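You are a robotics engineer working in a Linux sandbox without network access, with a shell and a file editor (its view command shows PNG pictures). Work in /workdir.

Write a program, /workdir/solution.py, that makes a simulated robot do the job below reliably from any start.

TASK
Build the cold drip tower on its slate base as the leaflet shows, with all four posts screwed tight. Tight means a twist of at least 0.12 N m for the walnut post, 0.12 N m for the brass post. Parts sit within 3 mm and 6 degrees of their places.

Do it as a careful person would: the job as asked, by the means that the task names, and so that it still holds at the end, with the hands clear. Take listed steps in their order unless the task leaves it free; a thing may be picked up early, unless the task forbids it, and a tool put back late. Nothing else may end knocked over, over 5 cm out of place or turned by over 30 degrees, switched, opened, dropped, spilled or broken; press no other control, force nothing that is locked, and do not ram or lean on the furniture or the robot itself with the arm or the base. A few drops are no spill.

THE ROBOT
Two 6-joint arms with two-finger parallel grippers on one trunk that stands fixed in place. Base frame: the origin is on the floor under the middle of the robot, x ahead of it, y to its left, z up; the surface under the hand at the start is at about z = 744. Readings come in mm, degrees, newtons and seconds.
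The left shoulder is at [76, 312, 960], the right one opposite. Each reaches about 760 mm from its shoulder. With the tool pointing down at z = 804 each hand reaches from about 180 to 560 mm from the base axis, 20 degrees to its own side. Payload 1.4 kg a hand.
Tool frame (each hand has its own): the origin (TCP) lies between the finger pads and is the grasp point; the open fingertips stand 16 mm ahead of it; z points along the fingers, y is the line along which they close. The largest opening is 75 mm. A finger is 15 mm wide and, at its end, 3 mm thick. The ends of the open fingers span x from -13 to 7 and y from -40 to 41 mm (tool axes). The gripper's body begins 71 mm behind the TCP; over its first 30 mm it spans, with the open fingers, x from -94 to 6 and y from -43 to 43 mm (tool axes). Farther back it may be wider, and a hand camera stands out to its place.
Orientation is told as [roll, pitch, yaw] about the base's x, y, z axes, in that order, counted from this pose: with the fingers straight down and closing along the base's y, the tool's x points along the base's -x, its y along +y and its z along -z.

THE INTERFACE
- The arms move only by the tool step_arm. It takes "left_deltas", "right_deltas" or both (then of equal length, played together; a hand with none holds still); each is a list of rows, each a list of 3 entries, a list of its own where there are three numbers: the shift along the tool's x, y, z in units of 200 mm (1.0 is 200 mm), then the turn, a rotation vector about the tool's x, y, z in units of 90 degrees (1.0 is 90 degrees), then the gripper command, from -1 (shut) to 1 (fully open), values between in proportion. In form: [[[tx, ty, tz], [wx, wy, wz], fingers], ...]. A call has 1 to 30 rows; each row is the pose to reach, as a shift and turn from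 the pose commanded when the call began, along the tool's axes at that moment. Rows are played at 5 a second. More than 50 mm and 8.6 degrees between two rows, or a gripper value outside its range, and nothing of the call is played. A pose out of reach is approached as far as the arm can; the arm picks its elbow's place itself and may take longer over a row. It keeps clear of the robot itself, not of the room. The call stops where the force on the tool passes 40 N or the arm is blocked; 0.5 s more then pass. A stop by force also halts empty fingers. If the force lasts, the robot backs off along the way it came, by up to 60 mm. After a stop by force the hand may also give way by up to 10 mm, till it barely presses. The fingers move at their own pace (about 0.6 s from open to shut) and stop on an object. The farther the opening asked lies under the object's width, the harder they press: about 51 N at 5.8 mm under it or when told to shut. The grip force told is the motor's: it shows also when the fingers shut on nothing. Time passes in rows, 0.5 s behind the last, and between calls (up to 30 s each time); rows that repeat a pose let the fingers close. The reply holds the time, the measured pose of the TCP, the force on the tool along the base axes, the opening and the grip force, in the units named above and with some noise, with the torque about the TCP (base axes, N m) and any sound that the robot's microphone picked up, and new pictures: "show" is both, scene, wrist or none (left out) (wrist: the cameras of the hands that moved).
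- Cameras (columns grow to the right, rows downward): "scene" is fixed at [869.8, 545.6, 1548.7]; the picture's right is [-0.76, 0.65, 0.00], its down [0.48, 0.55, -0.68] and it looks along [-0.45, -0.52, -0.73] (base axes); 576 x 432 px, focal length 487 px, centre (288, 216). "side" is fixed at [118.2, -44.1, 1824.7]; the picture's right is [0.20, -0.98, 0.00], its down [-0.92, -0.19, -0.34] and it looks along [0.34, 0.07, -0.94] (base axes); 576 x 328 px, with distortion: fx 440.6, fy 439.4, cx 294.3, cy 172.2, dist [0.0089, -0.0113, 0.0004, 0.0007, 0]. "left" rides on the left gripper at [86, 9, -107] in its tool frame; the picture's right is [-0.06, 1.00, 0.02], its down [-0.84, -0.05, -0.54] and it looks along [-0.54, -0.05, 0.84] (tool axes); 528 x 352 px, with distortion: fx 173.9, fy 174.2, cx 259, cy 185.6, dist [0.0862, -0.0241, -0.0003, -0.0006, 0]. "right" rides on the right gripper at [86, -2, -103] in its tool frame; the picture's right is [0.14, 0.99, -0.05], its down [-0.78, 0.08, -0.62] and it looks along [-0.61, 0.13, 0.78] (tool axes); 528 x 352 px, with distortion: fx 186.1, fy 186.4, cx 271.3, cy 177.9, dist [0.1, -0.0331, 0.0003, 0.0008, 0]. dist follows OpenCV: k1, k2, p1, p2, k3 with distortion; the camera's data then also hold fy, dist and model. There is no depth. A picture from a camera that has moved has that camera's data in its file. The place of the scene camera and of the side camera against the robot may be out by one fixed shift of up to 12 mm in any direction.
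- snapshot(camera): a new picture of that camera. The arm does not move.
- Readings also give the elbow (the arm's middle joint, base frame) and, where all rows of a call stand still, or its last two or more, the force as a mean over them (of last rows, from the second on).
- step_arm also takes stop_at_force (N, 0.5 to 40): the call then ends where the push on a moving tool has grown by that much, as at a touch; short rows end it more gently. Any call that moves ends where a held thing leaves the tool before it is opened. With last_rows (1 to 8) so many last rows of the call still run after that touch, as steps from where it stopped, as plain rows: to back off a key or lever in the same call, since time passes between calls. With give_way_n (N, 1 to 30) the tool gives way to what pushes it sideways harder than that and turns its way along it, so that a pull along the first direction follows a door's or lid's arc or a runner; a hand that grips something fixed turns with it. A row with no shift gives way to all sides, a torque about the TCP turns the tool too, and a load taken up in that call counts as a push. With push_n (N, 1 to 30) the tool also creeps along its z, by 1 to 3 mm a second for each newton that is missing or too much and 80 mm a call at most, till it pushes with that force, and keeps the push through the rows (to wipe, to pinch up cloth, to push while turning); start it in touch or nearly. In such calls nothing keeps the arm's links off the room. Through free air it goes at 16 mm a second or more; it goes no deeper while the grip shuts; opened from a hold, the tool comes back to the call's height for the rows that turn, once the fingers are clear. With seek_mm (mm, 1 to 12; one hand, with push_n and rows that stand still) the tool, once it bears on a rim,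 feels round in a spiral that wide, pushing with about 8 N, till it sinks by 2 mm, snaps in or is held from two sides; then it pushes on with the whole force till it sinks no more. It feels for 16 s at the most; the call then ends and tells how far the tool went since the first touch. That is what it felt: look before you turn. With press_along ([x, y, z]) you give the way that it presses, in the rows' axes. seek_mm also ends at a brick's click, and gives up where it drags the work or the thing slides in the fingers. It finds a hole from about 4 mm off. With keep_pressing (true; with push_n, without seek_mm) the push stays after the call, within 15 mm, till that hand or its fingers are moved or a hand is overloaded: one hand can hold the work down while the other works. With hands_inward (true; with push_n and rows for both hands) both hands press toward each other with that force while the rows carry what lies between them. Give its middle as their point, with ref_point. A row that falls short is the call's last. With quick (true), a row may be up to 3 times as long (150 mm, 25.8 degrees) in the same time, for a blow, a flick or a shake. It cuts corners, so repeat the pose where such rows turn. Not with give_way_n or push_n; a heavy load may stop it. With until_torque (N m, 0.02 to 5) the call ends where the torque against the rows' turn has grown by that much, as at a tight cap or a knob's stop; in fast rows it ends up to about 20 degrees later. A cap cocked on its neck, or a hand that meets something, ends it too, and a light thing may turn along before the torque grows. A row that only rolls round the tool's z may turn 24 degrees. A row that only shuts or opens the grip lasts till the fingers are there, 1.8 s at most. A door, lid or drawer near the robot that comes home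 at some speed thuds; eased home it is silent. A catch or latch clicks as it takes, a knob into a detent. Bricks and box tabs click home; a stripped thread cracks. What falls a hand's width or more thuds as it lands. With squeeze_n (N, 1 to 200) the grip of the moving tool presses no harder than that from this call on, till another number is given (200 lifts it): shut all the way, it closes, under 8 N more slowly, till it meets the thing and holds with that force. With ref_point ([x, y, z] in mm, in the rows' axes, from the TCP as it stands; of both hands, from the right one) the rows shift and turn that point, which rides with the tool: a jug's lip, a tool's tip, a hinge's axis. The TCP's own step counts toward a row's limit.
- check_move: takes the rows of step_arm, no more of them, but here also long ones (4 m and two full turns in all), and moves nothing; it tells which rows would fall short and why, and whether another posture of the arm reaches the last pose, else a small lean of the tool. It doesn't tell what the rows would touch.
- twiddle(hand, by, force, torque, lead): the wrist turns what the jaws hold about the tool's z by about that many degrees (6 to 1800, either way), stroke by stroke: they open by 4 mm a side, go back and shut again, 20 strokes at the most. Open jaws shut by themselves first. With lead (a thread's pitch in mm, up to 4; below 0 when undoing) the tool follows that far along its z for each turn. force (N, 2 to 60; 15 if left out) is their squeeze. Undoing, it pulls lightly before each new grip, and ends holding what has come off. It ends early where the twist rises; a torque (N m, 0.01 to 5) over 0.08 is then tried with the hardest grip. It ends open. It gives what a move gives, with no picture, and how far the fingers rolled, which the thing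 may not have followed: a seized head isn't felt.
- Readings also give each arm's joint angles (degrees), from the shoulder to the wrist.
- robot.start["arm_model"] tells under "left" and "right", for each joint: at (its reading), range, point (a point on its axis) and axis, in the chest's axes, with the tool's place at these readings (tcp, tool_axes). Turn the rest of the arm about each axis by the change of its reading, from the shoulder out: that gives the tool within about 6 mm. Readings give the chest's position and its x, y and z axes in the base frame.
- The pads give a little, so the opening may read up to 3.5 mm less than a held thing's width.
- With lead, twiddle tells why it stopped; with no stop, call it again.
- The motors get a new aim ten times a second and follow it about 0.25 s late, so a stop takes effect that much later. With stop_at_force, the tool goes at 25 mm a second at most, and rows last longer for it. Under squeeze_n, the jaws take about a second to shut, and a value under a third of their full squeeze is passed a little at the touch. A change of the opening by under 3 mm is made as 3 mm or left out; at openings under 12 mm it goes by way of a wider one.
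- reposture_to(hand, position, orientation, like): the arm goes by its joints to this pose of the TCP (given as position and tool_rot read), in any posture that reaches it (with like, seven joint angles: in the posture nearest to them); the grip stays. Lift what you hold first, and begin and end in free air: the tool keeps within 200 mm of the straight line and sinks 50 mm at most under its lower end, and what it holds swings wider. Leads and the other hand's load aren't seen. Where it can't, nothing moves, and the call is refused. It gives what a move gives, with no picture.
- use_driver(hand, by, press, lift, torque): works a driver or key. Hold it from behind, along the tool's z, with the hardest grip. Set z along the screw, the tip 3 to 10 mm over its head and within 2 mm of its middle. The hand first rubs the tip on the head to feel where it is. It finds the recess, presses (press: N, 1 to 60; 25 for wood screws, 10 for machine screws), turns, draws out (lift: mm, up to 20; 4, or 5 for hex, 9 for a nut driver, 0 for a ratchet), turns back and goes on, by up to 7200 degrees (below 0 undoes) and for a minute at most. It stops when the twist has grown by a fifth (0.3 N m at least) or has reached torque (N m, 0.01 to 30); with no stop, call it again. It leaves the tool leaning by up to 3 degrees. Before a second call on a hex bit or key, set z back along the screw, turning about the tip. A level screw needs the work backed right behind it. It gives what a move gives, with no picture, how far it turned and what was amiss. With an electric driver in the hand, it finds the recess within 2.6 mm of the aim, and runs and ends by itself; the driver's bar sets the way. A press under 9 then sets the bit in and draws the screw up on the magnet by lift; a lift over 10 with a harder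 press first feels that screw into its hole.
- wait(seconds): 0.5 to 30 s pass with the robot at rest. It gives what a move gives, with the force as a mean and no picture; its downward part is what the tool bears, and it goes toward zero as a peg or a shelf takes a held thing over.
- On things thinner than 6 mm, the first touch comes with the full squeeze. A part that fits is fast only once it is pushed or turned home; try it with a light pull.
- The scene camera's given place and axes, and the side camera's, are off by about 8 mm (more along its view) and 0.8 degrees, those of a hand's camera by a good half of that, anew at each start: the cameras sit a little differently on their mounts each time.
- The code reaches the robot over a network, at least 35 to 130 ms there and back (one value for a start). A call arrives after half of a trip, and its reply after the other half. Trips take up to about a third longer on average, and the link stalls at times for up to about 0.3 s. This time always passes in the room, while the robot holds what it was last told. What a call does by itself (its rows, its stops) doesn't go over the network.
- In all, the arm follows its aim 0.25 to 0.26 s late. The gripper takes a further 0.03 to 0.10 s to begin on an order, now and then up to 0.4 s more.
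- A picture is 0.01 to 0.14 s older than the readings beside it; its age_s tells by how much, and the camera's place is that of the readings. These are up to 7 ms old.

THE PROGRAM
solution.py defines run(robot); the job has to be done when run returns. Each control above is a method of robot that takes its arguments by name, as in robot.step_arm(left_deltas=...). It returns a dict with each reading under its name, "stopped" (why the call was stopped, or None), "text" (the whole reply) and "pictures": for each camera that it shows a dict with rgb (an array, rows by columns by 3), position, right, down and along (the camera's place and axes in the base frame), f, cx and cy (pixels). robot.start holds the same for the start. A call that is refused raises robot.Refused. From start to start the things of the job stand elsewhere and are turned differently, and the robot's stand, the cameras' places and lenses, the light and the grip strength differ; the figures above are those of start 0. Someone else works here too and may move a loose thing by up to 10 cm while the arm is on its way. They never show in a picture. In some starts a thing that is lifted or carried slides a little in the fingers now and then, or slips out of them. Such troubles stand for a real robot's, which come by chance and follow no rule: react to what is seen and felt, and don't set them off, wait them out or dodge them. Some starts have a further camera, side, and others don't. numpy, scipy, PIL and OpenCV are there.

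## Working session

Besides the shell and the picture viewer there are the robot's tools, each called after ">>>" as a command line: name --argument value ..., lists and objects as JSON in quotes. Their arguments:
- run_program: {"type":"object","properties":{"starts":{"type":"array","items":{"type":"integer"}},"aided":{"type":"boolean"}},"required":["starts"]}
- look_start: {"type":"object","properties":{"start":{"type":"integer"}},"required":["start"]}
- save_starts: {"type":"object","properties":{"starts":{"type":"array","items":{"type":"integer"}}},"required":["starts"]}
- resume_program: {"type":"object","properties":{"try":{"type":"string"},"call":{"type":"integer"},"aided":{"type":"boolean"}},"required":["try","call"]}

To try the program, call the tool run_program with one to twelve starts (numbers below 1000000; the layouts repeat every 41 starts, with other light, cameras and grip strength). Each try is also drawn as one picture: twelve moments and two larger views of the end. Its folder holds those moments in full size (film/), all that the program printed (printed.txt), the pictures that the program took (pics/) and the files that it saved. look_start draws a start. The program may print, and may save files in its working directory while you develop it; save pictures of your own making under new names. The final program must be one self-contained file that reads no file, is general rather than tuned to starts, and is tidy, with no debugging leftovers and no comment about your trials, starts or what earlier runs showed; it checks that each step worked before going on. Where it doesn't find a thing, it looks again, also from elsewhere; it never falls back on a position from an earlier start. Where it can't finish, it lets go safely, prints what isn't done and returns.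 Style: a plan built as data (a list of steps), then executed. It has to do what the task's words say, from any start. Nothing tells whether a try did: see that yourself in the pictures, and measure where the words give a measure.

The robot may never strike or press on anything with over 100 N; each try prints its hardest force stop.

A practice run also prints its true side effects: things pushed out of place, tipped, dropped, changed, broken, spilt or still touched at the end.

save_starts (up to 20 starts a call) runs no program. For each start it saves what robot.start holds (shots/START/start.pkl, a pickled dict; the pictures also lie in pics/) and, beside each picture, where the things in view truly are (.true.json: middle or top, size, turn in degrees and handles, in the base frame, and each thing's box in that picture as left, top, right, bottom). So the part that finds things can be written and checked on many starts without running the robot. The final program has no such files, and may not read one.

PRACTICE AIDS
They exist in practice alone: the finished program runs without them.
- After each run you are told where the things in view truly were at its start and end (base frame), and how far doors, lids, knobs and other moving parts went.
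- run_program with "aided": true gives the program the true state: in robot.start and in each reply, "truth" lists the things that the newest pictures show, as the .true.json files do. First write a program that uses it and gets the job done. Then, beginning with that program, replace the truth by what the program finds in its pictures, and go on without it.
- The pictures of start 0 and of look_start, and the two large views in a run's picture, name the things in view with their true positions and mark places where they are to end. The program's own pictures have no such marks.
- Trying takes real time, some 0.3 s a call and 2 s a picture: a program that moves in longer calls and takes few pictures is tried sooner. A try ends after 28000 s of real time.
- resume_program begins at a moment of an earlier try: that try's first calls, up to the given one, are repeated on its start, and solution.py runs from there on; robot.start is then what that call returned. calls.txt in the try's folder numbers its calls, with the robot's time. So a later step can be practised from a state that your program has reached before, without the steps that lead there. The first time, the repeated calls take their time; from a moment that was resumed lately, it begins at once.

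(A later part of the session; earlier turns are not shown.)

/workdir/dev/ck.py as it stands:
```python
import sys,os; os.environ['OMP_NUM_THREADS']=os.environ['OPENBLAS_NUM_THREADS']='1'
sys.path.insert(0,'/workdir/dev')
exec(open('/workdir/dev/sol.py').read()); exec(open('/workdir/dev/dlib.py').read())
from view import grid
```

```bash
cd /workdir; cat src/e_motion.py; cat dev/dlib.py | head -150
```

```text
# ------------------------------------------------------------------ motion

# Of each joint: degrees of friction, bare and per N m of load, of give per N m, and of droop.
BARE_FRICTION = np.array([0.39, 0.35, 0.3, 0.7, 0.84, 0.9])
LOAD_FRICTION = np.array([0, 0.11, 0.11, 0.3, 0.6, 0])
SOFTNESS = np.array([0.7, 0.7, 0.7, 2.9, 5.7, 5.7])
DROOP = np.array([0, 0.25, 0.22, 0, 0, 0])
SHAKE_SIGNS = np.array([1, 1, -1, 1, -1, 1])
MOST_ROWS = 30


def friction(joints):
    """By how much each joint's command has to lead before the joint moves."""
    return BARE_FRICTION + LOAD_FRICTION * np.abs(gravity_torques(joints))


def bearing(joints, loads):
    """What the commands need more to bear straight down with these loads, told in mm of the arm's give."""
    rise = jacobian(link_frames(np.eye(4), joints))[2]
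    return -np.outer(loads, SOFTNESS * rise / (SOFTNESS @ rise ** 2))


def tool_pose(place, azimuth, tilt):
    """The tool at a place, with its fingers tilted from straight down toward the azimuth."""
    return shift(place) @ turn(EZ, azimuth) @ turn(EY, 180 - np.asarray(tilt))


def line_between(start, end, count):
    return twisted(start, np.outer(np.arange(1, count + 1) / count, twist_between(start, end)))


def row_sizes(poses):
    """Each step between the poses, as a share of what one row may do."""
    steps = inverse(poses[:-1]) @ poses[1:]
    return np.maximum(norm(steps[:, :3, 3]) / 50, Rotation.from_matrix(steps[:, :3, :3]).magnitude() / RAD / 8.6)


class Arms:
    """Moves the soft, sticky arms to true poses, and takes their cameras' pictures."""

    def __init__(self, robot, world):
        self.robot, self.world = robot, world
        self.commands = {hand: read_joints(hand, robot.start) for hand in SIDE}
        self.openings = dict.fromkeys(SIDE, FULL_OPENING)
        self.droops = dict.fromkeys(SIDE, DROOP)
        self.postures = {hand: posture_of(hand, robot.start, self.commands[hand]) for hand in SIDE}
        self.reply, self.views, self.adrift = robot.start, {}, set()

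    def joints(self, hand):
        return self.world.true_joints(hand, self.postures[hand])

    def tool(self, hand):
        return self.world.tool(hand, self.postures[hand])

    def offsets(self, hand):
        """How much the true joint angles exceed the readings."""
        return self.world.offsets(hand, self.postures[hand].joints, self.postures[hand].terms)

    def readings_for(self, hand, joints):
        """What the joints read when they truly stand at these angles."""
        return joints - [self.world.offsets(hand, near, error_terms(near, near)) for near in joints - self.offsets(hand)]

    def readings_at(self, hand, poses):
        return self.readings_for(hand, backward(self.world.stands[hand], poses))

    def _note(self, reply):
        self.reply = reply
        self.postures = {hand: posture_of(hand, reply, self.commands[hand]) for hand in SIDE}

    def _resume(self, hand):
        """After a stop the arms' commands are unknown; set one anew to where its arm is."""
        joints = self.postures[hand].joints
        with suppress(self.robot.Refused):
            reply = self.robot.reposture_to(hand=hand, position=self.reply[hand + "_position"],
                                            orientation=self.reply[hand + "_tool_rot"], like=self.reply[hand + "_joint angles"])
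            self.commands[hand] = joints
            self._note(reply)
            self.adrift.remove(hand)

    def _rows(self, hand, commands, openings):
        """The rows for joint commands; those that are just out of reach are drawn toward the last one."""
        commands, fingers = commands.copy(), np.clip(2 * openings / FULL_OPENING - 1, -1, 1).tolist()
        for _ in range(4):
            moves = inverse(forward(STANDS[hand], self.commands[hand])) @ forward(STANDS[hand], commands)
            twists = [twist_between(np.eye(4), move) for move in moves]
            rows = {hand + "_deltas": [[(twist[:3] / 200).tolist(), (twist[3:] / 90).tolist(), value]
                                       for twist, value in zip(twists, fingers)]}
            short = re.search(r"fall short: row (\d[\d, ]*)", self.robot.check_move(**rows)["text"])
            if not short:
                return rows
            numbers = [int(number) - 1 for number in re.findall(r"\d+", short[1])]
            commands[numbers] += np.clip(commands[-1] - commands[numbers], -0.6, 0.6)
        raise Failed(f"a move of the {hand} arm is out of reach")

    def move(self, hand, commands, opening=None, **options):
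        """Send joint commands as rows; a new opening is ordered from the second row on."""
        opening = self.openings[hand] if opening is None else opening
        for side in sorted(self.adrift):
            self._resume(side)
        way = np.array([self.commands[hand], *commands])
        counts = (row_sizes(forward(STANDS[hand], way)) / 0.9).astype(int)
        commands = np.concatenate([np.linspace(a, b, count + 2)[1:] for a, b, count in zip(way, way[1:], counts)])
        for first in range(0, len(commands), MOST_ROWS):
            part = commands[first:first + MOST_ROWS]
            try:
                rows = self._rows(hand, part, np.r_[self.openings[hand], np.full(len(part) - 1, opening)])
                reply = self.robot.step_arm(**rows, **options)
            except self.robot.Refused as refusal:
                raise Failed(f"a move of the {hand} arm was refused: {refusal}") from refusal
            stopped = reply["stopped"] or ("out of reach" if "out of reach" in reply["text"] else None)
            self.commands[hand], self.openings[hand] = part[-1], opening
            if stopped:
                self.commands, self.adrift = {side: read_joints(side, reply) for side in SIDE}, set(SIDE)
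            self._note(reply)
            if stopped:
                raise Failed(f"the {hand} arm was stopped: {stopped}")

    def _leading(self, hand, joints):
        """Commands that run ahead of a way through true joint angles by the joints' friction."""
        anchor, pull, commands = self.postures[hand].joints, np.zeros(6), []
        for reading in self.readings_for(hand, joints):
            moving = np.abs(reading - anchor) > 0.05
            pull, anchor = np.where(moving, np.sign(reading - anchor), pull), np.where(moving, reading, anchor)
            commands.append(reading + pull * friction(reading) - self.droops[hand])
        return commands

    def travel(self, hand, corners, pace=0.62):
        """Go through true joint angles, easing in and out."""
        corners = [self.joints(hand), *corners]
        way = np.concatenate([np.linspace(a, b, 40) for a, b in zip(corners, corners[1:])])
        gone = np.r_[0, np.cumsum(row_sizes(forward(STANDS[hand], way)) + 1e-6)]
        count = int(gone[-1] / pace) + 3
        speeds = np.minimum(np.minimum(np.arange(count), np.arange(count)[::-1]) + 1, 3)
        marks = np.cumsum(speeds) / speeds.sum() * gone[-1]
        commands = self._leading(hand, np.transpose([np.interp(marks, gone, column) for column in way.T]))
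        self.move(hand, commands + commands[-1:])

    def follow(self, hand, poses):
        commands = self._leading(hand, backward(self.world.stands[hand], poses))
        self.move(hand, commands + commands[-1:])

    def glide(self, hand, *poses, step=8.0):
        """Go along straight lines through true poses."""
        way = [self.tool(hand)]
        for pose in poses:
            twist = twist_between(way[-1], pose)
            way.extend(line_between(way[-1], pose, int(max(norm(twist[:3]) / step, norm(twist[3:]) / min(step, 7))) + 1))
        self.follow(hand, np.array(way[1:]))

    def _shake(self, hand, goals, sizes):
        """Go through joint readings with a shake that frees the joints from their friction; returns the miss."""
        shake = np.outer(sizes * np.resize((1, 1, -1, -1), len(sizes)), SHAKE_SIGNS * friction(goals[-1]))
        self.move(hand, goals - self.droops[hand] + shake)
        return self.postures[hand].joints - goals[-1]

    def settle(self, hand, pose, learning=0.0):
        """Come to rest on a nearby pose; in free air the miss tells how the arm droops."""
        miss = self._shake(hand, self.readings_at(hand, pose[None]), np.r_[np.linspace(2, 0.8, 16), 0])
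        self.droops[hand] = self.droops[hand] + learning * np.clip(miss, -2 * learning, 2 * learning)

    def lower(self, hand, pose, gap, depth, load=0.0):
        """Sink slowly from `gap` above a pose to `depth` below it; returns the load that the arm then bears down with."""
        count = min(MOST_ROWS - 9, int(gap + depth + load / 2) + 1)
        heights = np.interp(np.arange(count + 9), (-1, count), (gap, -depth))
        goals = self.readings_at(hand, raised(pose, heights))
        self._shake(hand, goals + bearing(goals[0], np.interp(np.arange(count + 9), (-1, 4), (0, load))),
                    np.r_[np.full(count, 1.6), np.linspace(1.5, 0.8, 8), 0])
        return load + depth + (self.tool(hand) - pose)[2, 3]

    def feel(self, hand, pose, gap, depth, radius):
        """The same, but at the pose the hand feels round in a circle with a light load."""
        rows = np.arange(MOST_ROWS)
        heights = np.interp(rows, (-1, 4, 19, 23), (gap, -1.5, -1.5, -depth))
        circle = turn(EZ, 52 * rows)[:, :3, 0] * np.interp(rows, (5, 12, 19, 22), (0, radius, radius, 0))[:, None]
        goals = self.readings_at(hand, shift(circle) @ raised(pose, heights))
        self._shake(hand, goals + bearing(goals[5], np.interp(rows, (4, 7, 19, 23), (0, 5, 5, 0))),
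                    np.interp(rows, (21, 28, 29), (1.6, 0.8, 0)))

    def grip(self, hand, opening, **options):
        """Let the arm rest where it is and move the fingers; returns the opening that they reach."""
        self.move(hand, [self.postures[hand].joints - self.droops[hand]] * 3, opening, **options)
        return self.postures[hand].opening

    def look(self, hand):
        picture = self.robot.snapshot(camera=hand)["pictures"][hand]
        self.views[hand] = view = View(hand, picture, dict(self.postures))
        self.world.aim(view)
        return view
import pickle, time, traceback, os, glob
np.set_printoptions(precision=2, suppress=True, linewidth=200)
class Tap:
    def __init__(s, robot):
        s.r = robot; s.start = robot.start; s.Refused = robot.Refused; s.n = 0; s.log = []; s.t = robot.start['time']; s.truth = robot.start.get('truth')
    def __getattr__(s, name):
        f = getattr(s.r, name)
        def call(**kw):
            o = f(**kw); s.n += 1; s.t = o.get('time', s.t); s.truth = o.get('truth') or s.truth
            s.log.append((name, kw, {k: v for k, v in o.items() if k != 'pictures'}))
            if name == 'check_move' and 'short' in o['text']: say('SHORT', o['text'][:160])
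            return o
        return call
SHAPES = {s.name: s for s in list(globals().values()) if isinstance(s, Shape)}
class Pk(pickle.Pickler):
    def persistent_id(s, o):
        if isinstance(o, Shape): return 'S' + o.name
        if isinstance(o, Tap): return 'T'
        if isinstance(o, type) and o.__module__ == Shape.__module__ and globals().get(o.__name__) is o: return 'C' + o.__name__
class Un(pickle.Unpickler):
    def persistent_load(s, k): return SHAPES[k[1:]] if k[0] == 'S' else globals()[k[1:]] if k[0] == 'C' else TAP
TAP = None
def dump(o, name):
    with open(name, 'wb') as f: Pk(f).dump(o)
def undump(name): return Un(open(name, 'rb')).load()
def say(*a): TAP and print(f'[{TAP.n} {TAP.t:.0f}s]', *[round(float(x), 3) if isinstance(x, (float, np.floating)) else x for x in a], file=open('say.txt', 'a'), flush=True)
def overlay(S, name):
    views = list({id(s.view): s.view for l in S.values() for s in l}.values())
    for v in views:
        im = cv2.resize(v.rgb, None, fx=3, fy=3, interpolation=cv2.INTER_CUBIC)
        for l in S.values():
            for s in l:
                if s.view is v:
                    for p, q in zip(s.pixels + s.normals * s.moved[:, None], s._matches(s.moved, .8).max(1)):
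                        cv2.circle(im, tuple(np.rint((p + .5) * 3 - .5).astype(int).tolist()), 1, (0, 255, 0) if q > .3 else (255, 0, 255), -1)
        cv2.imwrite(f'{name}{v.hand[0]}.jpg', im[::-1, ::-1, ::-1], [1, 80])
LAST = {}
def nm(t): return t.shape.name.replace(' ', '_')
def hook(owner, name, after=None, before=None):
    old = globals()[name] if owner is None else getattr(owner, name)
    def new(*a, **k):
        memo = before(*a, **k) if before else None
        r = old(*a, **k)
        if after: after(r, memo, *a, **k)
        return r
    if owner is None: globals()[name] = new
    else: setattr(owner, name, new)
hook(None, 'shown_shares', before=lambda S, *a, **k: LAST.update(S=S))
def _obs(r, m, W, hands, wanted):
    overlay(LAST['S'], f'o{TAP.n:04d}')
    say(' obs', ''.join(h[0] for h in hands), ' '.join(f'{nm(t)}={r.get(t, -1):.2f}' for t in wanted), '|', ' '.join(f'{nm(t)}={v:.2f}' for t, v in r.items() if t not in wanted), 'upd', twist_between(m, wanted[0].pose).round(1), 's', W.world.scale)
hook(Watcher, 'observe', _obs, lambda W, hands, wanted: wanted[0].pose)
def _mis(r, m, b, t, seat):
    R = b.world.goal(seat); p = inverse(R) @ b.world.pose_of(t, b.arms.postures); key = (TAP.n, round(r[0], 2))
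    if r[0] < 30 and LAST.get('m') != key: say('  MISFIT', nm(t), 'held' if t.holder else 'free', rotated(R, p[:3, 3]).round(1), 'askew', round(r[2], 1), 'entry', round(seat.entry, 1))
    LAST['m'] = key
hook(Builder, 'misfit', _mis)
hook(Arms, 'settle', lambda r, m, A, h, pose, learning=0: say(' settle', h[0], twist_between(pose, A.tool(h)).round(1), 'miss', A.droops[h]))
for _n in ('lower', 'feel'): hook(Arms, _n, lambda r, m, A, h, pose, gap, depth, c=0, _n=_n: say('', _n, h[0], round(depth, 1), c, twist_between(raised(pose, -depth), A.tool(h)).round(1), A.postures[h].opening))
hook(Watcher, 'gauge', lambda r, m, W, t: (overlay(LAST['S'], f'o{TAP.n:04d}'), say('GAUGE', t.pose[:3, 3], t.parent.pose[:3, 3], [(s.view.hand[0], f'{s.support:.2f}', round(90 - np.degrees(np.arccos(unit(s.view.eye - W.middle(t))[2])))) for s in LAST['S'][t]])))
hook(Watcher, 'examine', before=lambda W, t: say('EXAMINE', nm(t)))
hook(Arms, 'grip', lambda r, m, A, h, o, **k: say(' grip', h[0], o, k, '->', r, A.reply[h + '_finger_force']) if o == 0 else 0)
hook(Arms, 'follow', lambda r, m, A, h, poses: say(' follow', h[0], len(poses), twist_between(poses[-1], A.tool(h)).round(1), 'tz', A.reply[h + '_torque'][2]))
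hook(Arms, 'travel', lambda r, m, A, h, c: say(' travel', h[0], len(c), A.tool(h)[:3, 3].round(), twist_between(forward(A.world.stands[h], c[-1]), A.tool(h)).round(1)))
hook(Planner, 'grasp', lambda g, m, P, t, seat, sp=None: sp is not None and say(' plan', nm(t), P.world.pose_of(t)[:3, 3].round(), 'lean', round(lean(P.world.pose_of(t))), g.hand, 'tilt', round(heading(-g.way[0][2, [2, 0]])), 'grip', GRIPS[t.shape].index(g.grip), 'merit', round(g.merit, 1), 'RELAY' * (g.seat is not seat)))
hook(Planner, 'clearing', lambda g, m, P, t, N: g and say('ASIDE', nm(g.thing), g.hand, P.world.goal(g.seat)[:3, 3].round(), g.merit))
hook(Planner, 'sweep', lambda r, m, *a: say(' sweep', r[0], len(r[1]) * 8 - 8, 180 - lean(r[1][0])))
hook(Watcher, 'seek', lambda r, m, W, sh, where=None: say('SEEK', [s.name for s in sh], where, '->', [(nm(t), t.pose[:3, 3].round(), round(lean(t.pose))) for t in W.world.things if t not in m]), lambda W, *a: list(W.world.things))
hook(Builder, 'recover', before=lambda b, f: say('FAILED', f[-1], 'in', '>'.join(x.name for x in traceback.extract_tb(f[-1].__traceback__) if x.name != 'new')))
hook(Builder, 'carry_out', lambda r, m, b, s: say('DONE', s.name, round(TAP.t - m), 's'), lambda b, s: (checkpoint(b, s), say('STEP', s.name), TAP.t)[2])
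hook(None, 'tell_ends', lambda r, m, w, V, t: say('ENDS', nm(t), [round(abs(unit(v.eye - m[:3, 3]) @ m[:3, 2]), 2) for v in V], 'same' if m[:3, 2] @ t.pose[:3, 2] > 0 else 'FLIPPED'), lambda w, V, t: t.pose)
hook(Builder, 'set_down', before=lambda b: say('SETDOWN'))
def save_all():
    pickle.dump(TAP.log, open('calls.pkl', 'wb')); pickle.dump(TAP.start, open('start.pkl', 'wb'))
    if 'EV' in globals(): pickle.dump(EV, open('events.pkl', 'wb'))
def key_of(o): return '_'.join(str(round(x / 4)) for x in o['left_position'] + o['right_position'])
def checkpoint(b, step):
    b.next = PLAN.index(step); dump(b, f'c{TAP.n:04d}.pkl'); o = b.arms.reply
    print(TAP.n, TAP.t, *o['left_position'], *o['right_position'], file=open('index.txt', 'a'))
def boot(robot):
    global TAP
    TAP = Tap(robot); o = robot.start
    if o['time'] > 1:
        for f in sorted(glob.glob('/workdir/runs/*/index.txt'))[::-1]:
            for row in np.loadtxt(f, ndmin=2):
                if abs(row[1] - o['time']) < 35 and norm(row[2:] - (o['left_position'] + o['right_position'])) < 2:
                    TAP.n = int(row[0]); say('resumed', f); return undump(f'{f[:-9]}c{TAP.n:04d}.pkl')
    b = Builder(TAP); b.begin(); b.next = 0; say('scale', b.world.scale, len(b.world.things)); return b
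def main(b):
    try:
        for step in PLAN[b.next:LIMIT]: b.carry_out(step)
    except Failed as f: print('STOPPED', step.name, f); say('STOPPED', f)
    b.finish()
LIMIT = 99
def run(robot):
    t0 = time.time()
    try: main(boot(robot))
    except Exception: traceback.print_exc(limit=-3, file=__import__('sys').stdout); say('CRASH', traceback.format_exc())
    say('END real', round(time.time() - t0), 'cpu', round(time.process_time())); save_all()
```

```bash
cd /workdir; python3 dev/t96.py '02[6-9]*' '030*'; ls runs | tail -45; cat dev/est.py | head -120
```

```text
026_start284 [(([-0.9,  1.1]), ([-2. ,  1.5]))] end [-2.   0.5]
027_start289 [(([-0.4,  0.4]), ([-1.5,  1. ]))] end [-1.5  1. ]
027_start318 [(([0., 0.]), ([-3.,  2.]))] end [-3.  2.]
027_start324 [(([-0.9,  1.7]), ([-2.,  0.])), (([-0.6, -0.4]), ([-2.,  0.]))] end [-2.  0.]
028_start331 [(([ 1.6, -1.2]), ([ 0.5, -1.5])), (([0.8, 0.5]), ([ 0.5, -0.5]))] end [ 0.5 -0.5]
028_start339 [(([-1.6,  0.9]), ([-3. ,  1.5])), (([-2.2,  1.4]), ([-3. ,  1.5])), (([ 1. , -1.2]), ([ 0. , -0.5]))] end [ 0.  -0.5]
028_start347 [(([-0.2, -0.8]), ([-0.5, -1.5]))] end [-0.5 -1.5]
028_start359 [(([-1.4,  1.8]), ([-2.5,  1.5])), (([0.2, 1.6]), ([-0.5,  1.5]))] end [-0.5  1.5]
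029_start330 [(([-0.4,  0.1]), ([-2.,  0.]))] end [-2.  0.]
029_start336 [(([-0.9,  1.4]), ([-1.5,  1. ])), (([-2.1, -1.1]), ([-1.5,  1. ])), (([-0.7,  1.2]), ([-1.5,  1. ]))] end [-1.5  1. ]
029_start386 [(([2.1, 0.9]), ([2., 0.])), (([ 1.4, -1.1]), ([2., 0.]))] end [2. 0.]
030_start423 [(([2.9, 1.4]), ([2.5, 1. ])), (([ 0.7, -0.3]), ([0.5, 0. ]))] end [0. 0.]
030_start424 [(([-1.1,  0. ]), ([-1.5, -0.5]))] end [-1.5 -0.5]
030_start437 [(([-0.6, -1.3]), ([-1.5, -1.5]))] end [-1.5 -1.5]
030_start448 [(([-1.7, -0.5]), ([-1.5,  0. ])), (([-0.2, -1.7]), ([-0.5, -2.5]))] end [-1. -2.]
59 est [0.03 0.09] [0.94 0.82] true [-0.51  0.03] [1.16 0.9 ] err [-0.54 -0.06] [0.65 0.72] slope 0.8780699847859158
[0.  0.1 0.1 0.2 0.2 0.3 0.3 0.4 0.4 0.4 0.5 0.5 0.5 0.5 0.5 0.6 0.6 0.6 0.6 0.6 0.7 0.7 0.7 0.7 0.7 0.8 0.8 0.8 0.8 0.9 0.9 0.9 0.9 0.9 0.9 1.  1.1 1.1 1.2 1.3 1.3 1.4 1.4 1.4 1.5 1.6 1.6 1.7 1.7
 1.8 1.8 1.8 1.9 2.  2.3 2.3 2.4 2.6 3.2]
028_start352
028_start359
028_start361
028_start368
029_start330
029_start334
029_start335
029_start336
029_start341
029_start343
029_start356
029_start360
029_start363
029_start386
030_start411
030_start414
030_start419
030_start423
030_start424
030_start428
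030_start437
030_start440
030_start448
030_start464
031_start502
031_start504
031_start508
031_start512
031_start515
031_start517
031_start521
031_start526
031_start529
031_start531
032_start533
032_start538
032_start550
032_start554
032_start555
032_start559
032_start564
032_start566
032_start569
032_start591
off
"""replay a run's estimator events with the present code"""
from ck import *
import json,copy as _c
cv2.setNumThreads(1)
TN={'slate base':'slate tower base','seat ring':'black seat ring','amber glass':'amber grounds glass','blue glass':'blue water glass'}
class Rep:
    def __init__(s,run,fresh=False):
        s.dir=sorted(glob.glob(f'/workdir/runs/{run}*'))[0]; s.ev=pickle.load(open(s.dir+'/events.pkl','rb')); s.fresh=fresh
        s.P=sorted([f for f in glob.glob(s.dir+'/pics/*.png') if not os.path.basename(f).startswith('000_')],key=lambda f:int(os.path.basename(f).split('_')[0]))
        s.start=pickle.load(open(s.dir+'/start.pkl','rb')); s.w=World(s.start); s.last={}; s.T={}
    def posture(s,h,raw):
        old=s.last.get(h)
        if old is not None and old.n==raw[0]: return old
        p=Posture(raw[1],raw[2],error_terms(raw[1],raw[3]),np.zeros(6)); p.n=raw[0]; p.command=raw[3]
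        s.last[h]=p; return p
    def view(s,raw):
        f=s.P[raw[1]]; v=View(raw[0],dict(json.load(open(f[:-3]+'json')),rgb=cv2.imread(f)[:,:,::-1].copy()),{h:s.posture(h,r) for h,r in raw[2].items()}); s.w.aim(v); return v
    def sync(s,old):
        w=s.w; B=w.base.pose@inverse([p for i,n,p,*_ in old if n=='slate base'][0])
        for i,n,p,holder,parent,seat in old:
            if i not in s.T:
                c=[t for t in w.things if t.shape.name==n and t not in s.T.values() and norm((t.pose-B@p)[:3,3])<15]
                s.T[i]=c[0] if c else w.add(SHAPES[n],B@p,(1,1,1,1,1,1))
            s.T[i].seat=seat or None
        w.things=[s.T[i] for i,*_ in old]
    def play(s,upto=1e9):
        for name,n,a in s.ev:
            w=s.w
            if n>upto: return
            if name=='survey':
                f=s.dir+'/survey.pkl'
                if s.fresh or not os.path.exists(f):
                    s.V=[s.view(r) for r in a[0]]; survey(w,s.V,[p.shape for p in PLAN]); dump(w,f)
                else: s.w=w=undump(f)
                w.covariance*=4
                if w.base.pose[0,0]<0: w.base.pose=w.base.pose@turn(EZ,180)
            elif name=='track':
                s.sync(a[5]); V=[s.view(r) for r in a[0]]; wanted=[s.T[i] for i in a[2]]
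                s.before=[t.pose for t in wanted]; s.args=(w,V,[s.T[i] for i in a[1]],wanted,a[3])
                if n==upto: return
                r=track(*s.args); yield n,V,wanted,r,{s.T[i]:v for i,v in a[4].items()},a[6]
            elif name=='reset' and a[0] in s.T: w.reset(s.T[a[0]],*a[1:5],parent=s.T.get(a[5]))
            elif name=='loosen' and a[0] in s.T: w.loosen(s.T[a[0]].slot,*a[1:])
            elif name=='tell_ends': tell_ends(w,[s.view(r) for r in a[0]],s.T[a[1]])
            elif name=='find_base_again': find_base_again(Finder(w,[s.view(r) for r in a[0]]))
    def err(s,t,V,truth):
        w=s.w; g=lambda t:placed(w.pose_of(t,V[0].postures),EZ*t.shape.height*w.scale/2)
        b=[x['centre'] for x in truth or [] if x['name']==TN['slate base']]
        if not b: return None
        e=[g(t)-g(w.base)-np.subtract(x['centre'],b[0]) for x in truth if x['name']==TN.get(t.shape.name,t.shape.name)]
        e=min(e,key=norm,default=None); return e if e is not None and norm(e)<25 else None
def per_view(V,wanted):
    return ' '.join(nm(t)[:9]+'='+'/'.join(''.join(f'{x.support:.2f}'[1:] for x in LAST['S'].get(t,[]) if x.view is v) or '-' for v in V) for t in wanted)
exec(os.environ.get('X',''))
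if __name__=='__main__':
    R=Rep(sys.argv[1],'fresh' in sys.argv); lo,hi=int(sys.argv[2]),int(sys.argv[3]); os.makedirs('/workdir/runs/off',exist_ok=True)
    for n,V,wanted,r,old,truth in R.play(hi+.5):
        if n>=lo:
            e=R.err(wanted[0],V,truth); overlay(LAST['S'],f'/workdir/runs/off/o{n:04d}')
            print(n,''.join(v.hand[0] for v in V),per_view(V,wanted+[R.w.base]*(R.w.base not in wanted)),'' if e is None else e.round(1),*[v.posture.slack.round(1) for v in V if 'slack' in sys.argv])
```

```bash
cd /workdir; cat src/b_shapes.py | sed -n 150,330p
```

```text
        """Note the colour that shows at these heights, on a circle or at the given spots."""
        if spots is None:
            spots = turn(EZ, np.arange(0, 360, 60 if radius else 360))[:, :2, 0] * radius
        self.paint.append((colour, np.array([(*spot, z) for spot in spots for z in heights], float)))
        return self

    @property
    def slender(self):
        return self.height > 2.2 * self.radius

    def distance(self, points):
        x, inner, outer, low, high = self.sleeves.T
        r, z = np.hypot(points[..., :1] - x, points[..., 1:2]), points[..., 2:]
        gaps = np.stack([np.maximum(inner - r, r - outer), np.maximum(low - z, z - high)], axis=-1)
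        nearest = outside(gaps).min(axis=-1, initial=np.inf)
        return nearest if self.round else np.minimum(nearest, outside(np.abs(points - self.box * EZ) - self.box))

    def balls(self):
        """Small spheres (x, y, z, radius) spread over the part's surface."""
        x, r, z = self.flanks[:, :3].T
        rays = turn(EZ, np.arange(0, 360, 30))[:, None, :3, 0]
        points = np.r_[self.edges[:, 0], np.concatenate(rays * r[:, None] + np.c_[x, 0 * x, z])]
        chosen = np.unique(np.floor(points / (18, 18, 10)), axis=0, return_index=True)[1]
        return np.c_[points[chosen], np.ones(len(chosen))]

    def outline(self, eyes, stride=1):
        """Edge samples as seen from each eye, and which of them the part does not hide."""
        eyes = eyes[:, None]
        edges = np.tile(self.edges[::stride], (len(eyes), 1, 1, 1))
        if self.tubes.any():
            bulge = unit(np.cross(edges[:, :, 1], eyes - edges[:, :, 0])) * self.tubes[::stride, None]
            edges += bulge[:, :, None] * np.array([1, 0, -2, -2])[:, None]
        x, r, z, out, up = self.flanks[::stride].T
        relative = eyes - np.outer(x, EX)
        grazing = (r + up / out * (z - relative[..., 2])) / np.maximum(norm(relative[..., :2]), 1e-6)
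        samples, exists = [edges], [np.ones(edges.shape[:2], bool)]
        for side in (-1, 1):
            a = heading(relative) * RAD + side * np.arccos(np.clip(grazing, -1, 1))
            ray = np.stack([np.cos(a), np.sin(a), 0 * a], axis=-1)
            radial = ray * r[:, None]
            samples.append(np.stack([radial + np.outer(x, EX) + np.outer(z, EZ),
                                     np.outer(out, EZ) - ray * up[:, None], -2 * radial, -2 * radial], axis=2))
            exists.append(np.abs(grazing) < 0.95)
        samples = np.concatenate(samples, axis=1)
        points = samples[:, :, 0]
        seen = ~hidden(self.solids, points, eyes)
        if self.clear:
            seen |= norm(points[..., :2]) < np.interp(points[..., 2], *self.inside[::-1], left=0) + 0.05
        elif self.mouth:
            sight = eyes - points
            crossing = points + sight * (self.height - points[..., 2:]) / np.maximum(sight[..., 2:], 1e-3)
            seen |= norm(crossing[..., :2]) < self.mouth
        return samples, np.concatenate(exists, axis=1) & seen


BASE_TOP, WALNUT_TOP, BRASS_TOP, DECK_TOP, GLASS_FLOOR = 19.9, 96.0, 100.0, 12.0, 18.0
WALNUT_X, BRASS_X = 72.0, 50.0

# Brightness, redness and yellowness against the table's grey: the spread, then the usual shades.
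COLOURS = {
    "table": [(0.16, 0.03, 0.04), (0, 0, 0)],
    "board": [(0.2, 0.06, 0.09), (0.1, 0.24, 0.39)],
    "slate": [(0.17, 0.04, 0.05), (-0.55, 0, -0.02)],
    "black": [(0.28, 0.06, 0.07), (-0.85, 0.04, 0.02)],
    "walnut": [(0.24, 0.09, 0.11), (-0.4, 0.35, 0.2)],
    "turned walnut": [(0.3, 0.09, 0.17), (-1.05, 0.48, 0.48), (-0.6, 0.38, 0.28)],
    "cork": [(0.17, 0.06, 0.1), (0.06, 0.31, 0.44)],
    "glass": [(0.22, 0.1, 0.18), (0, 0.08, 0.15)],
    "amber": [(0.3, 0.17, 0.28), (-0.6, 0.55, 0.53)],
    "blue": [(0.25, 0.07, 0.14), (-0.48, -0.16, -0.17)],
    "white": [(0.14, 0.04, 0.05), (0.6, 0.05, 0.06), (0.33, 0.02, 0.06)],
    "steel": [(0.25, 0.05, 0.07), (0.5, 0.03, 0.03), (0.2, 0.02, 0.03)],
    "red": [(0.28, 0.2, 0.14), (-0.15, 0.85, 0)],
    "brass": [(0.35, 0.12, 0.28), (0.1, 0.22, 0.9), (-0.35, 0.3, 1.05), (-0.85, 0.43, 1.55), (-1.3, 0.55, 2)],
    "beech": [(0.35, 0.12, 0.2), (-0.3, 0.45, 0.55)],
}

BOARD = (Shape("board").slab(269.3, 269.3, 10).painted("board", [10], spots=product((-120, -45, 45, 120), repeat=2))
         .painted("table", [0], spots=[(x, y) for a in (-152, 152) for b in (-90, 90) for x, y in ((a, b), (b, a))]))
BASE = (Shape("slate base").slab(189.1, 119.2, BASE_TOP).hoop(31.4, 21.7, 1.45)
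        .turned((3.5, BASE_TOP), (3.5, 30.5), (0, 30.5), at=(-WALNUT_X, WALNUT_X))
        .painted("slate", [17], spots=product((-80, -40, 0, 40, 80), (-47, 47))))
LONG_DECK = (Shape("long deck").slab(169.2, 57.5, DECK_TOP, [(0, 19.2), (-WALNUT_X, 5.2), (WALNUT_X, 5.2)])
             .turned((3.5, DECK_TOP), (3.5, 22.7), (0, 22.7), at=(-BRASS_X, BRASS_X))
             .painted("walnut", [9], spots=product((-75, -38, 38, 75), (-18, 18))))
SHORT_DECK = (Shape("short deck").slab(127.4, 57.5, DECK_TOP, [(0, 19.2), (-BRASS_X, 4.1), (BRASS_X, 4.1)])
              .painted("walnut", [9], spots=product((-55, -28, 28, 55), (-18, 18))))
COASTER = Shape("cork coaster").turned((28.4, 0), (28.4, 9), (0, 9)).painted("cork", [7], 20)
WALNUT_POST = (Shape("walnut post").turned((9.9, 0), (9.9, WALNUT_TOP), (4.7, WALNUT_TOP), (4.6, 107), (0, 107))
               .painted("turned walnut", [16, 48, 80]))
BRASS_POST = (Shape("brass post").turned((9, 0), (9, BRASS_TOP), (3.8, BRASS_TOP), (3.8, 123), (0, 123))
              .painted("brass", [16, 48, 80]))
SERVER = (Shape("glass server").turned((25.5, 0), (27.9, 69.8), (25.6, 69.8))
          .glazed((23.2, 4.2), (25.6, 69.8)).painted("glass", [24, 48]))
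RING = (Shape("seat ring").turned((18.5, 0), (19, 7.8), (23.9, 7.8), (23.9, 16), (14.8, 16), (14.8, 0))
        .painted("black", [12], 19.5))
AMBER_GLASS = (Shape("amber glass").turned((13.6, 0), (14, 13.8), (27, 13.8), (27, 65.7), (24.5, 65.7))
               .glazed((24.5, GLASS_FLOOR), (24.5, 65.7)).painted("amber", [24, 48]))
BLUE_GLASS = (Shape("blue glass").turned((13.6, 0), (14, 13.8), (27, 13.8), (27, 79.7), (24.5, 79.7))
              .glazed((24.5, GLASS_FLOOR), (24.5, 79.7)).painted("blue", [24, 48]))
FILTER = (Shape("white filter").turned((22.3, 0), (22.6, 5.9), (2.5, 5.9), (2.5, 30.3), (6.9, 30.3), (6.7, 41), (0, 41))
          .painted("white", [4], 15))
SPREADER = (Shape("drip spreader").turned((23.1, 0), (23.5, 5.2), (27.7, 5.2), (27.8, 14.8), (24.7, 14.8))
            .dished((27.8, 14.8), (24.7, 14.8), (24, 6.5), (2.5, 2.8), (2.5, 0)).painted("steel", [8], 14))
NOZZLE = (Shape("drip nozzle").turned((2.5, 0), (6.2, 9), (6.4, 25.8), (11.6, 25.8), (11.6, 29), (2.3, 29),
                                      (2.3, 65.8), (7.4, 65.8), (7.3, 77.5), (0, 77.5))
          .painted("red", [72]).painted("brass", [16, 24]))
COVER = (Shape("walnut cover").turned((23.4, 0), (24, 5.7), (27.4, 5.7), (27.5, 12.9), (7.8, 12.9), (7.1, 25.8), (0, 25.8))
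         .painted("walnut", [10], 19).painted("brass", [20]))
FINIAL = Shape("brass finial").turned((9.1, 0), (9.3, 16.8)).domed(9.2, 16.8).bored(4).painted("brass", [8, 16])
HOLDER = Shape("wooden holder").turned((15.2, 0), (15.3, 26), (7.2, 26), (7.2, 0)).painted("beech", [16], 10)

# The three ridges of the finger on +y, from its root to its tip.
FINGER_INNER = np.array([(5, 3, -52), (5, 0.5, -11.8), (5, 0, 16)])
FINGER_OUTER = np.array([(5.1, 24.2, -52), (5, 7.6, -11.8), (5, 2.7, 16)])
FINGER_BACK = np.array([(-54.5, 2.6, -38), (-18.7, 0.2, 1.2), (-5.2, 0.1, 16)])


def finger_edges(opening):
    """Edge samples of both fingers in the tool's frame."""
    edges = [straight_edge((4, -1, 16.5), (4, 3, 16.5), -9 * EZ, -9 * EZ)]
    for k in range(2):
        edges.append(straight_edge(*FINGER_OUTER[k:k + 2], -9 * EY, -9 * EY))
        edges.append(straight_edge(*FINGER_BACK[k:k + 2], 9 * EY, 9 * EY))
    edges = np.concatenate(edges)
    edges[:, 0, 1] += opening / 2
    return np.r_[edges, edges * (1, -1, 1)]


def gripper_hulls(opening):
    """Corner points of the convex pieces of the gripper that its own camera sees."""
    hulls = [np.array(list(product((-94, 8), (-48, 48), (-92, -53)))),
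             np.array(list(product((-70, -14), (-30, 30), (-135, -92))))]
    for side in (1, -1):
        root = list(product((-94, 7), (3, 25), (-70, -50)))
        for corners in (np.r_[FINGER_INNER, FINGER_OUTER, FINGER_BACK, [(-72, 3, -55)]], root):
            hulls.append((corners + EY * opening / 2) * (1, side, 1))
    return hulls


def ball_row(start, end, count):
    return np.linspace(start, end, count)


FINGER_BALLS = np.concatenate([
    ball_row((4, 1.4, 14, 2), (-4, 1.4, 14, 2), 3), ball_row((3.5, 2, 8.5, 2.6), (-9, 1.5, 8.5, 2.4), 4),
    ball_row((2.5, 2.6, 2, 3.3), (-15, 1.8, 2, 2.7), 4), ball_row((2, 3.3, -5.5, 4), (-21, 2.2, -5.5, 3.2), 4),
    ball_row((0.5, 4.5, -14, 5.2), (-28, 3, -14, 4), 4), ball_row((-1, 7, -24, 7), (-36, 4, -24, 5.5), 4),
    ball_row((-3, 10, -37, 9.5), (-46, 7, -37, 7.5), 4), ball_row((-4, 15, -55, 11), (-82, 12, -60, 10), 5)])
BODY_BALLS = np.concatenate(
    [ball_row((x, -30, -74, 14), (x, 30, -74, 14), 4) for x in (-8, -80)]
    + [ball_row((-26, y, -74, 14), (-62, y, -74, 14), 3) for y in (-30, 30)]
    + [list(product((1, -89), (-38, 38), [-68], [7])), ball_row((-44, 0, -100, 31), (-44, 0, -180, 31), 4),
       [(-80, 0, -98, 16)]])
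ARM_BALLS = [(1, ball_row((0, 0, 90, 50), (0, 0, 264, 55), 3)),
             (2, ball_row((30, 0, 55, 48), (245, 0, 60, 42), 5)),
             (3, np.array([(35, 0, 0, 38), (74, 0, 62, 42), (35, 0, 50, 36)]))]


def hand_balls(opening, camera):
    """Spheres (x, y, z, radius) that cover the gripper and its camera, in the tool's frame."""
    finger = FINGER_BALLS + (0, opening / 2, 0, 0)
    housing = placed(camera, (0, 6, -12))
    bracket = ball_row((-10, 0, -122, 6), (*housing, 6), 8)[:-1]
    return np.r_[finger, finger * (1, -1, 1, 1), BODY_BALLS, bracket, [(*housing, 18)]]


HAND_BALL_COUNT = len(hand_balls(0, np.eye(4)))


def moved_balls(pose, balls):
    centres = placed(pose, balls[:, :3])
    return np.concatenate([centres, np.broadcast_to(balls[:, 3:], centres.shape[:-1] + (1,))], axis=-1)


def arm_balls(frames, tool_balls):
    return np.concatenate([moved_balls(frames[..., link, :, :], balls)
                           for link, balls in ARM_BALLS + [(6, tool_balls)]], axis=-2)
```

```bash
cd /workdir; grep -n -A70 "STEP glass server" runs/027_start318/say.txt | cut -c1-220 | sed -n 1,90p; echo; for r in 028_start359 030_start4*; do :; done; for d in runs/02[6-9]* runs/030*; do s=${d##*start}; if [ $((s%41)) = 31 ]; then echo $d; grep -E "GAUGE|FAILED" $d/say.txt | cut -c1-250; fi; done
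```

```text
298:[614 915s] STEP glass server
299-[614 915s]  plan glass_server [344. 364. 744.] lean 0 left tilt 18 grip 0 merit -7.8 
300-[616 920s]  travel r 1 [ 258. -461. 1001.] [-2.  -1.5  0.9  0.4 -0.1  0. ]
301-[620 928s]  travel l 2 [401. 428. 850.] [ 1.2  0.8  1.2  0.5 -0.5 -0.3]
302-[621 928s]  obs l glass_server=0.88 | board=0.81 blue_glass=0.68 amber_glass=0.64 white_filter=0.86 drip_spreader=0.64 upd [ 0.1  1.5 -0.1 -0.1  0.4 -0.1] s 0.977
303-[621 928s]  plan glass_server [344. 366. 744.] lean 0 left tilt 18 grip 0 merit -7.8 
304-[625 933s]  travel l 1 [328. 363. 856.] [ 2.8  1.4  0.8 -0.  -0.3  0.2]
305-[626 933s]  obs l glass_server=0.70 | board=0.87 blue_glass=0.67 amber_glass=0.70 white_filter=0.80 drip_spreader=0.56 seat_ring=0.95 upd [ 0.3 -0.6 -0.2  0.  -0.  -0.1] s 0.977
306-[628 935s]  follow l 6 [ 1.1  1.   0.6 -0.1  0.   0.4] tz -0.03
307-[630 940s]  settle l [ 0.8 -0.5 -0.2 -0.  -0.3  0. ] miss [-0.02  0.23  0.26 -0.1  -0.02 -0.04]
308-[631 940s]  obs l glass_server=0.79 | board=0.83 blue_glass=0.60 amber_glass=0.70 white_filter=0.78 drip_spreader=0.74 seat_ring=0.96 upd [-0.4 -0.3  0.2  0.   0.  -0.1] s 0.977
309-[633 942s]  follow l 5 [ 0.1  0.9  1.2  0.1 -0.  -0.3] tz 0.06
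310-[635 946s]  settle l [ 0.9  0.7  0.4  0.1 -0.2 -0. ] miss [-0.02  0.23  0.26 -0.1  -0.02 -0.04]
311-[637 948s]  grip l 0 {'squeeze_n': 25} -> 53.2 22.6
312-[639 951s]  follow l 10 [-0.5 -1.4 -1.7 -0.1  0.3  0.2] tz -0.09
313-[640 951s]  obs l glass_server=0.78 | board=0.85 blue_glass=0.66 amber_glass=0.57 white_filter=0.76 drip_spreader=0.59 seat_ring=0.94 upd [-0.4 -0.1  1.8  0.  -0.3 -0. ] s 0.977
314-[642 956s]  travel r 1 [424. -82. 852.] [-0.2 -0.2  2.5  0.6  0.  -0.6]
315-[643 956s]  obs r cork_coaster=0.84 | slate_base=0.81 board=1.00 board=0.85 walnut_post=0.89 walnut_post=0.86 upd [ 0.1  0.3 -0.  -0.   0.  -0. ] s 0.977
316-[645 963s]  travel l 2 [475.  35. 832.] [-2.5  2.1 -5.7  0.3  0.4 -0. ]
317-[647 963s]  obs lr glass_server=0.59 cork_coaster=0.78 | slate_base=0.84 board=0.90 board=0.88 walnut_post=0.93 walnut_post=0.78 upd [-0.3  0.1  0.4 -0.1 -0.6  0. ] s 0.977
318-[649 969s]  settle l [-2.8  0.1 -4.7  0.5  0.7  0. ] miss [-0.12  0.59  0.25  0.1   0.08 -0.16]
319-[651 969s]  obs lr glass_server=0.61 cork_coaster=0.75 | slate_base=0.86 board=0.90 board=0.87 walnut_post=0.91 walnut_post=0.78 upd [ 0.3  0.  -0.4  0.1 -0.1 -0. ] s 0.977
320-[653 974s]  settle l [ 1.3 -0.5  2.3  0.  -0.2 -0.2] miss [-0.11  0.59  0.13  0.19  0.09 -0.1 ]
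321-[655 974s]  obs lr glass_server=0.50 cork_coaster=0.83 | slate_base=0.87 board=0.91 board=0.88 walnut_post=0.91 walnut_post=0.83 upd [ 0.  -0.1 -0.2  0.2 -0.3 -0. ] s 0.977
322-[655 974s]   MISFIT glass_server held [ 1.9 -0.7 10.6] askew 0.6 entry 0.0
323-[657 979s]  settle l [ 0.6  0.4 -0.7 -0.1 -0.1  0.1] miss [-0.09  0.58  0.16  0.13  0.08 -0.1 ]
324-[659 979s]  obs lr glass_server=0.64 cork_coaster=0.73 | slate_base=0.87 board=0.92 board=0.88 walnut_post=0.90 walnut_post=0.78 upd [ 0.   0.1 -0.1 -0.1 -0.3 -0. ] s 0.977
325-[661 985s]  lower l 1.5 0 [-0.4  1.5  0.6  0.   0.2 -0. ] 53.2
326-[663 985s]  obs lr glass_server=0.69 cork_coaster=0.79 | slate_base=0.88 board=0.91 board=0.87 walnut_post=0.89 walnut_post=0.81 upd [-0.2 -0.   0.8 -0.3  0.   0.1] s 0.977
327-[663 985s]   MISFIT glass_server held [-0.5  0.9 -1.6] askew 0.3 entry 0.0
328-[667 990s]  follow l 10 [-0.1  0.3 -2.5  0.1 -0.1 -0.3] tz 0.08
329-[669 990s]  obs lr glass_server=0.55 | slate_base=0.89 board=0.94 board=0.82 walnut_post=0.93 walnut_post=0.80 cork_coaster=0.82 upd [ 0.9  0.1 -2.9 -1.2  0.5  0. ] s 0.977
330-[671 997s]  travel l 2 [ 260.  463. 1001.] [ 0.3  2.7  1.3  0.9  0.2 -0.3]
331-[675 1003s]  travel r 1 [ 260. -461.  999.] [ 0.1 -0.7 -0.6 -0.   0.2  0.6]
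332-[677 1009s]  travel l 1 [408.   4. 876.] [-4.7  4.2 -0.8  0.7  0.7 -0.1]
333-[680 1014s]  travel l 2 [484. -43. 860.] [-1.5 -0.9 -2.9 -0.   0.4 -0.3]
334-[683 1017s]  travel l 2 [521.  86. 867.] [ 1.3  0.9 -0.5  0.3 -0.1  0.3]
335-[686 1022s]  travel l 2 [ 261.  458. 1001.] [ 0.6 -2.   1.4  0.  -0.4  0. ]
336-[690 1030s]  travel r 1 [442.  12. 872.] [ 2.9  3.5  3.1  0.8 -0.7  0.3]
337-[693 1035s]  travel r 2 [465.  45. 874.] [-0.3  0.3 -1.5 -0.3 -0.  -0.1]
338-[696 1038s]  travel r 1 [439.  57. 908.] [ 0.  -0.9  1.3  0.1 -0.2 -0.1]
339-[699 1043s]  travel r 1 [ 260. -458. 1000.] [ 0.2  1.5  0.5  0.1  0.1 -0.1]
340-[699 1043s] GAUGE [-0.24  0.37  8.79] [ 0.8   0.53 19.41] [('l', '0.54', 64), ('l', '0.43', 33), ('l', '0.52', 18), ('r', '0.50', 60), ('r', '0.37', 29), ('r', '0.54', 58)]
341-[699 1043s]   MISFIT glass_server free [0. 0. 0.] askew 0.5 entry 0.0
342-[699 1043s] DONE glass server 128 s
343-[699 1043s] STEP long deck
344-[699 1043s]  plan long_deck [ 346. -182.  742.] lean 0 right tilt 24 grip 0 merit -16.5 
345-[701 1051s]  travel r 1 [ 413. -214.  835.] [ 1.5 -0.4  1.4  0.  -0.5  0.2]
346-[702 1051s]  obs r long_deck=0.92 | board=0.94 short_deck=0.97 upd [ 0.1 -0.6  0.5 -0.   0.1  0.2] s 0.978
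347-[702 1051s]  plan long_deck [ 346. -182.  743.] lean 0 right tilt 24 grip 0 merit -15.9 
348-[706 1056s]  travel r 1 [ 320. -183.  813.] [ 1.3  0.8  0.7  0.3 -0.2  0.1]
349-[707 1056s]  obs r long_deck=0.89 | board=0.86 short_deck=0.98 upd [-1.  -0.2  0.1  0.1  0.2 -0.1] s 0.978
350-[709 1059s]  follow r 6 [ 0.4  0.7  1.3 -0.2 -0.1  0.5] tz -0.09
351-[711 1063s]  settle r [-0.5 -0.5  0.9  0.1  0.1 -0. ] miss [-0.03  0.16  0.25  0.07  0.03 -0.01]
352-[712 1063s]  obs r long_deck=0.90 | board=0.82 short_deck=0.97 upd [-0.2 -0.2 -0.1  0.   0.1 -0.1] s 0.978
353-[714 1065s]  follow r 5 [ 0.7  0.9  1.6 -0.  -0.2  0.5] tz -0.07
354-[716 1069s]  settle r [ 0.1 -0.8  0.9 -0.1  0.2 -0. ] miss [-0.03  0.16  0.25  0.07  0.03 -0.01]
355-[718 1071s]  grip r 0 {'squeeze_n': 50} -> 56.0 46.6
356-[720 1074s]  follow r 10 [-3.6 -1.7 -2.4 -0.3  0.8  0. ] tz 0.01
357-[721 1074s]  obs r long_deck=0.89 | board=0.63 short_deck=0.97 upd [-0.1 -0.2  0.3 -0.3  0.1  0. ] s 0.978
358-[723 1078s]  travel l 1 [442. 202. 947.] [-2.6 -0.9  0.2 -0.  -0.   0.1]
359-[724 1078s]  obs l walnut_post=0.88 walnut_post=0.88 | slate_base=0.92 board=0.95 drip_nozzle=0.91 cork_coaster=0.84 wooden_holder=0.76 glass_server=0.76 upd [ 0.1 -0.  -0.   0.   0.  -0. ] s 0.978
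360-[726 1083s]  travel r 2 [476.  26. 890.] [-1.6 -2.  -2.  -0.4  0.4  0.1]
361-[728 1083s]  obs rl long_deck=0.87 walnut_post=0.86 walnut_post=0.90 | slate_base=0.88 board=0.82 board=0.86 cork_coaster=0.84 glass_server=0.79 upd [ 0.  -0.1  0.1  0.4 -0.  -0. ] s 0.978
362-[730 1088s]  settle r [ -0.7  -2.3 -10.   -0.7   0.6  -0.2] miss [-0.06  0.54  1.03 -0.48 -0.09 -0.01]
363-[732 1088s]  obs rl long_deck=0.83 walnut_post=0.93 walnut_post=0.92 | slate_base=0.91 board=0.83 board=0.87 cork_coaster=0.84 glass_server=0.77 upd [-0.1  0.1 -0.  -0.1 -0.5  0. ] s 0.978
364-[734 1092s]  settle r [-0.1 -1.3 -2.6 -0.5  0.3  0.1] miss [-0.06  0.66  0.91 -0.35 -0.11 -0.05]
365-[736 1092s]  obs rl long_deck=0.84 walnut_post=0.92 walnut_post=0.92 | slate_base=0.91 board=0.84 board=0.86 cork_coaster=0.84 glass_server=0.77 upd [ 0.   0.1  0.1 -0.1  0.   0. ] s 0.978
366-[736 1092s]   MISFIT long_deck held [-1.  -0.9 15.7] askew 0.6 entry 10.3
367-[738 1099s]  feel r 7 1.0 [ 0.  -0.7 -1.3  0.1  0.3  0.1] 56.0
368-[740 1099s]  obs rl long_deck=0.84 walnut_post=0.97 walnut_post=0.95 | slate_base=0.93 board=0.81 board=0.87 cork_coaster=0.84 glass_server=0.80 upd [ 0.  -0.  -0.   0.1 -0.1 -0. ] s 0.978

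runs/027_start318
[192 263s] FAILED the slate base is not seen where it should be in carry_out>bring>put>enter>look>expect
[231 322s] FAILED the slate base is not seen where it should be in carry_out>bring>put>enter>look>expect
[699 1043s] GAUGE [-0.24  0.37  8.79] [ 0.8   0.53 19.41] [('l', '0.54', 64), ('l', '0.43', 33), ('l', '0.52', 18), ('r', '0.50', 60), ('r', '0.37', 29), ('r', '0.54', 58)]
[795 1173s] FAILED the long deck is not seen where it should be in carry_out>bring>put>enter>look>expect
[820 1213s] FAILED the long deck is not seen where it should be in carry_out>bring>put>arrive>expect
[845 1253s] FAILED the long deck is not seen where it should be in carry_out>bring>put>look>expect
[868 1290s] FAILED the long deck is not seen where it should be in carry_out>bring>put>arrive>expect
[889 1324s] FAILED the long deck is not seen where it should be in carry_out>bring>put>arrive>expect
[910 1356s] FAILED the long deck is not seen where it should be in carry_out>bring>put>arrive>expect
[979 1460s] FAILED the long deck is not seen where it should be in carry_out>bring>put>enter>look>expect
[1020 1520s] FAILED the long deck is not seen where it should be in carry_out>bring>put>enter>look>expect
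[1049 1568s] FAILED the long deck is not seen where it should be in carry_out>bring>put>look>expect
[1148 1728s] FAILED the brass post did not go into its place in carry_out>bring>put>enter
[1187 1771s] FAILED a move of the right arm is out of reach in carry_out>recover>set_down>put>enter>lower>_shake>move>_rows
[1268 1873s] FAILED the brass post did not go into its place in carry_out>bring>put>set_down>put>enter
[1370 2012s] FAILED the long deck is not seen where it should be in carry_out>bring>put>arrive>expect
runs/028_start359
[527 786s] FAILED the right arm was stopped: stopped in row 14 (right hand): the held thing left the tool; the commanded pose is now the measured one in carry_out>screw>follow>move
[670 986s] GAUGE [1.12 2.1  9.27] [ 0.3   0.18 19.26] [('l', '0.80', 80), ('l', '0.70', 37), ('l', '0.58', 34), ('r', '0.67', 35), ('r', '0.60', 19), ('r', '0.52', 65)]
[670 986s] FAILED the glass server does not sit in its place in carry_out>bring
[750 1112s] GAUGE [1.43 0.11 8.99] [ 0.31  0.19 19.39] [('l', '0.82', 79), ('l', '0.65', 37), ('l', '0.65', 35), ('r', '0.59', 26), ('r', '0.63', 25), ('r', '0.55', 58)]
```

```bash
cd /workdir; ls runs/032_start564 | head -20; cat runs/032_start564/printed.txt | cut -c1-1500 | head -60; ls runs/032_start564/pics | wc -l; sed -n 125,150p runs/032_start564/calls.txt | cut -c1-200
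```

```text
calls.txt
film
film.png
pics
printed.txt
solution.py
1334
125 172.2 s check_move
126 176.3 s step_arm
127 176.4 s snapshot
128 176.6 s snapshot
129 176.9 s check_move
130 181.9 s step_arm
131 182.1 s snapshot
132 182.2 s snapshot
133 182.5 s check_move
134 186.6 s step_arm
135 186.7 s snapshot
136 186.8 s snapshot
137 187.1 s check_move
138 189.9 s step_arm
139 190.8 s reposture_to
140 191.6 s reposture_to
141 191.8 s check_move
142 193.0 s step_arm
143 194.3 s check_move
144 199.4 s step_arm
145 199.5 s snapshot
146 199.8 s check_move
147 203.1 s step_arm
148 203.2 s snapshot
149 203.4 s snapshot
150 203.7 s check_move
```

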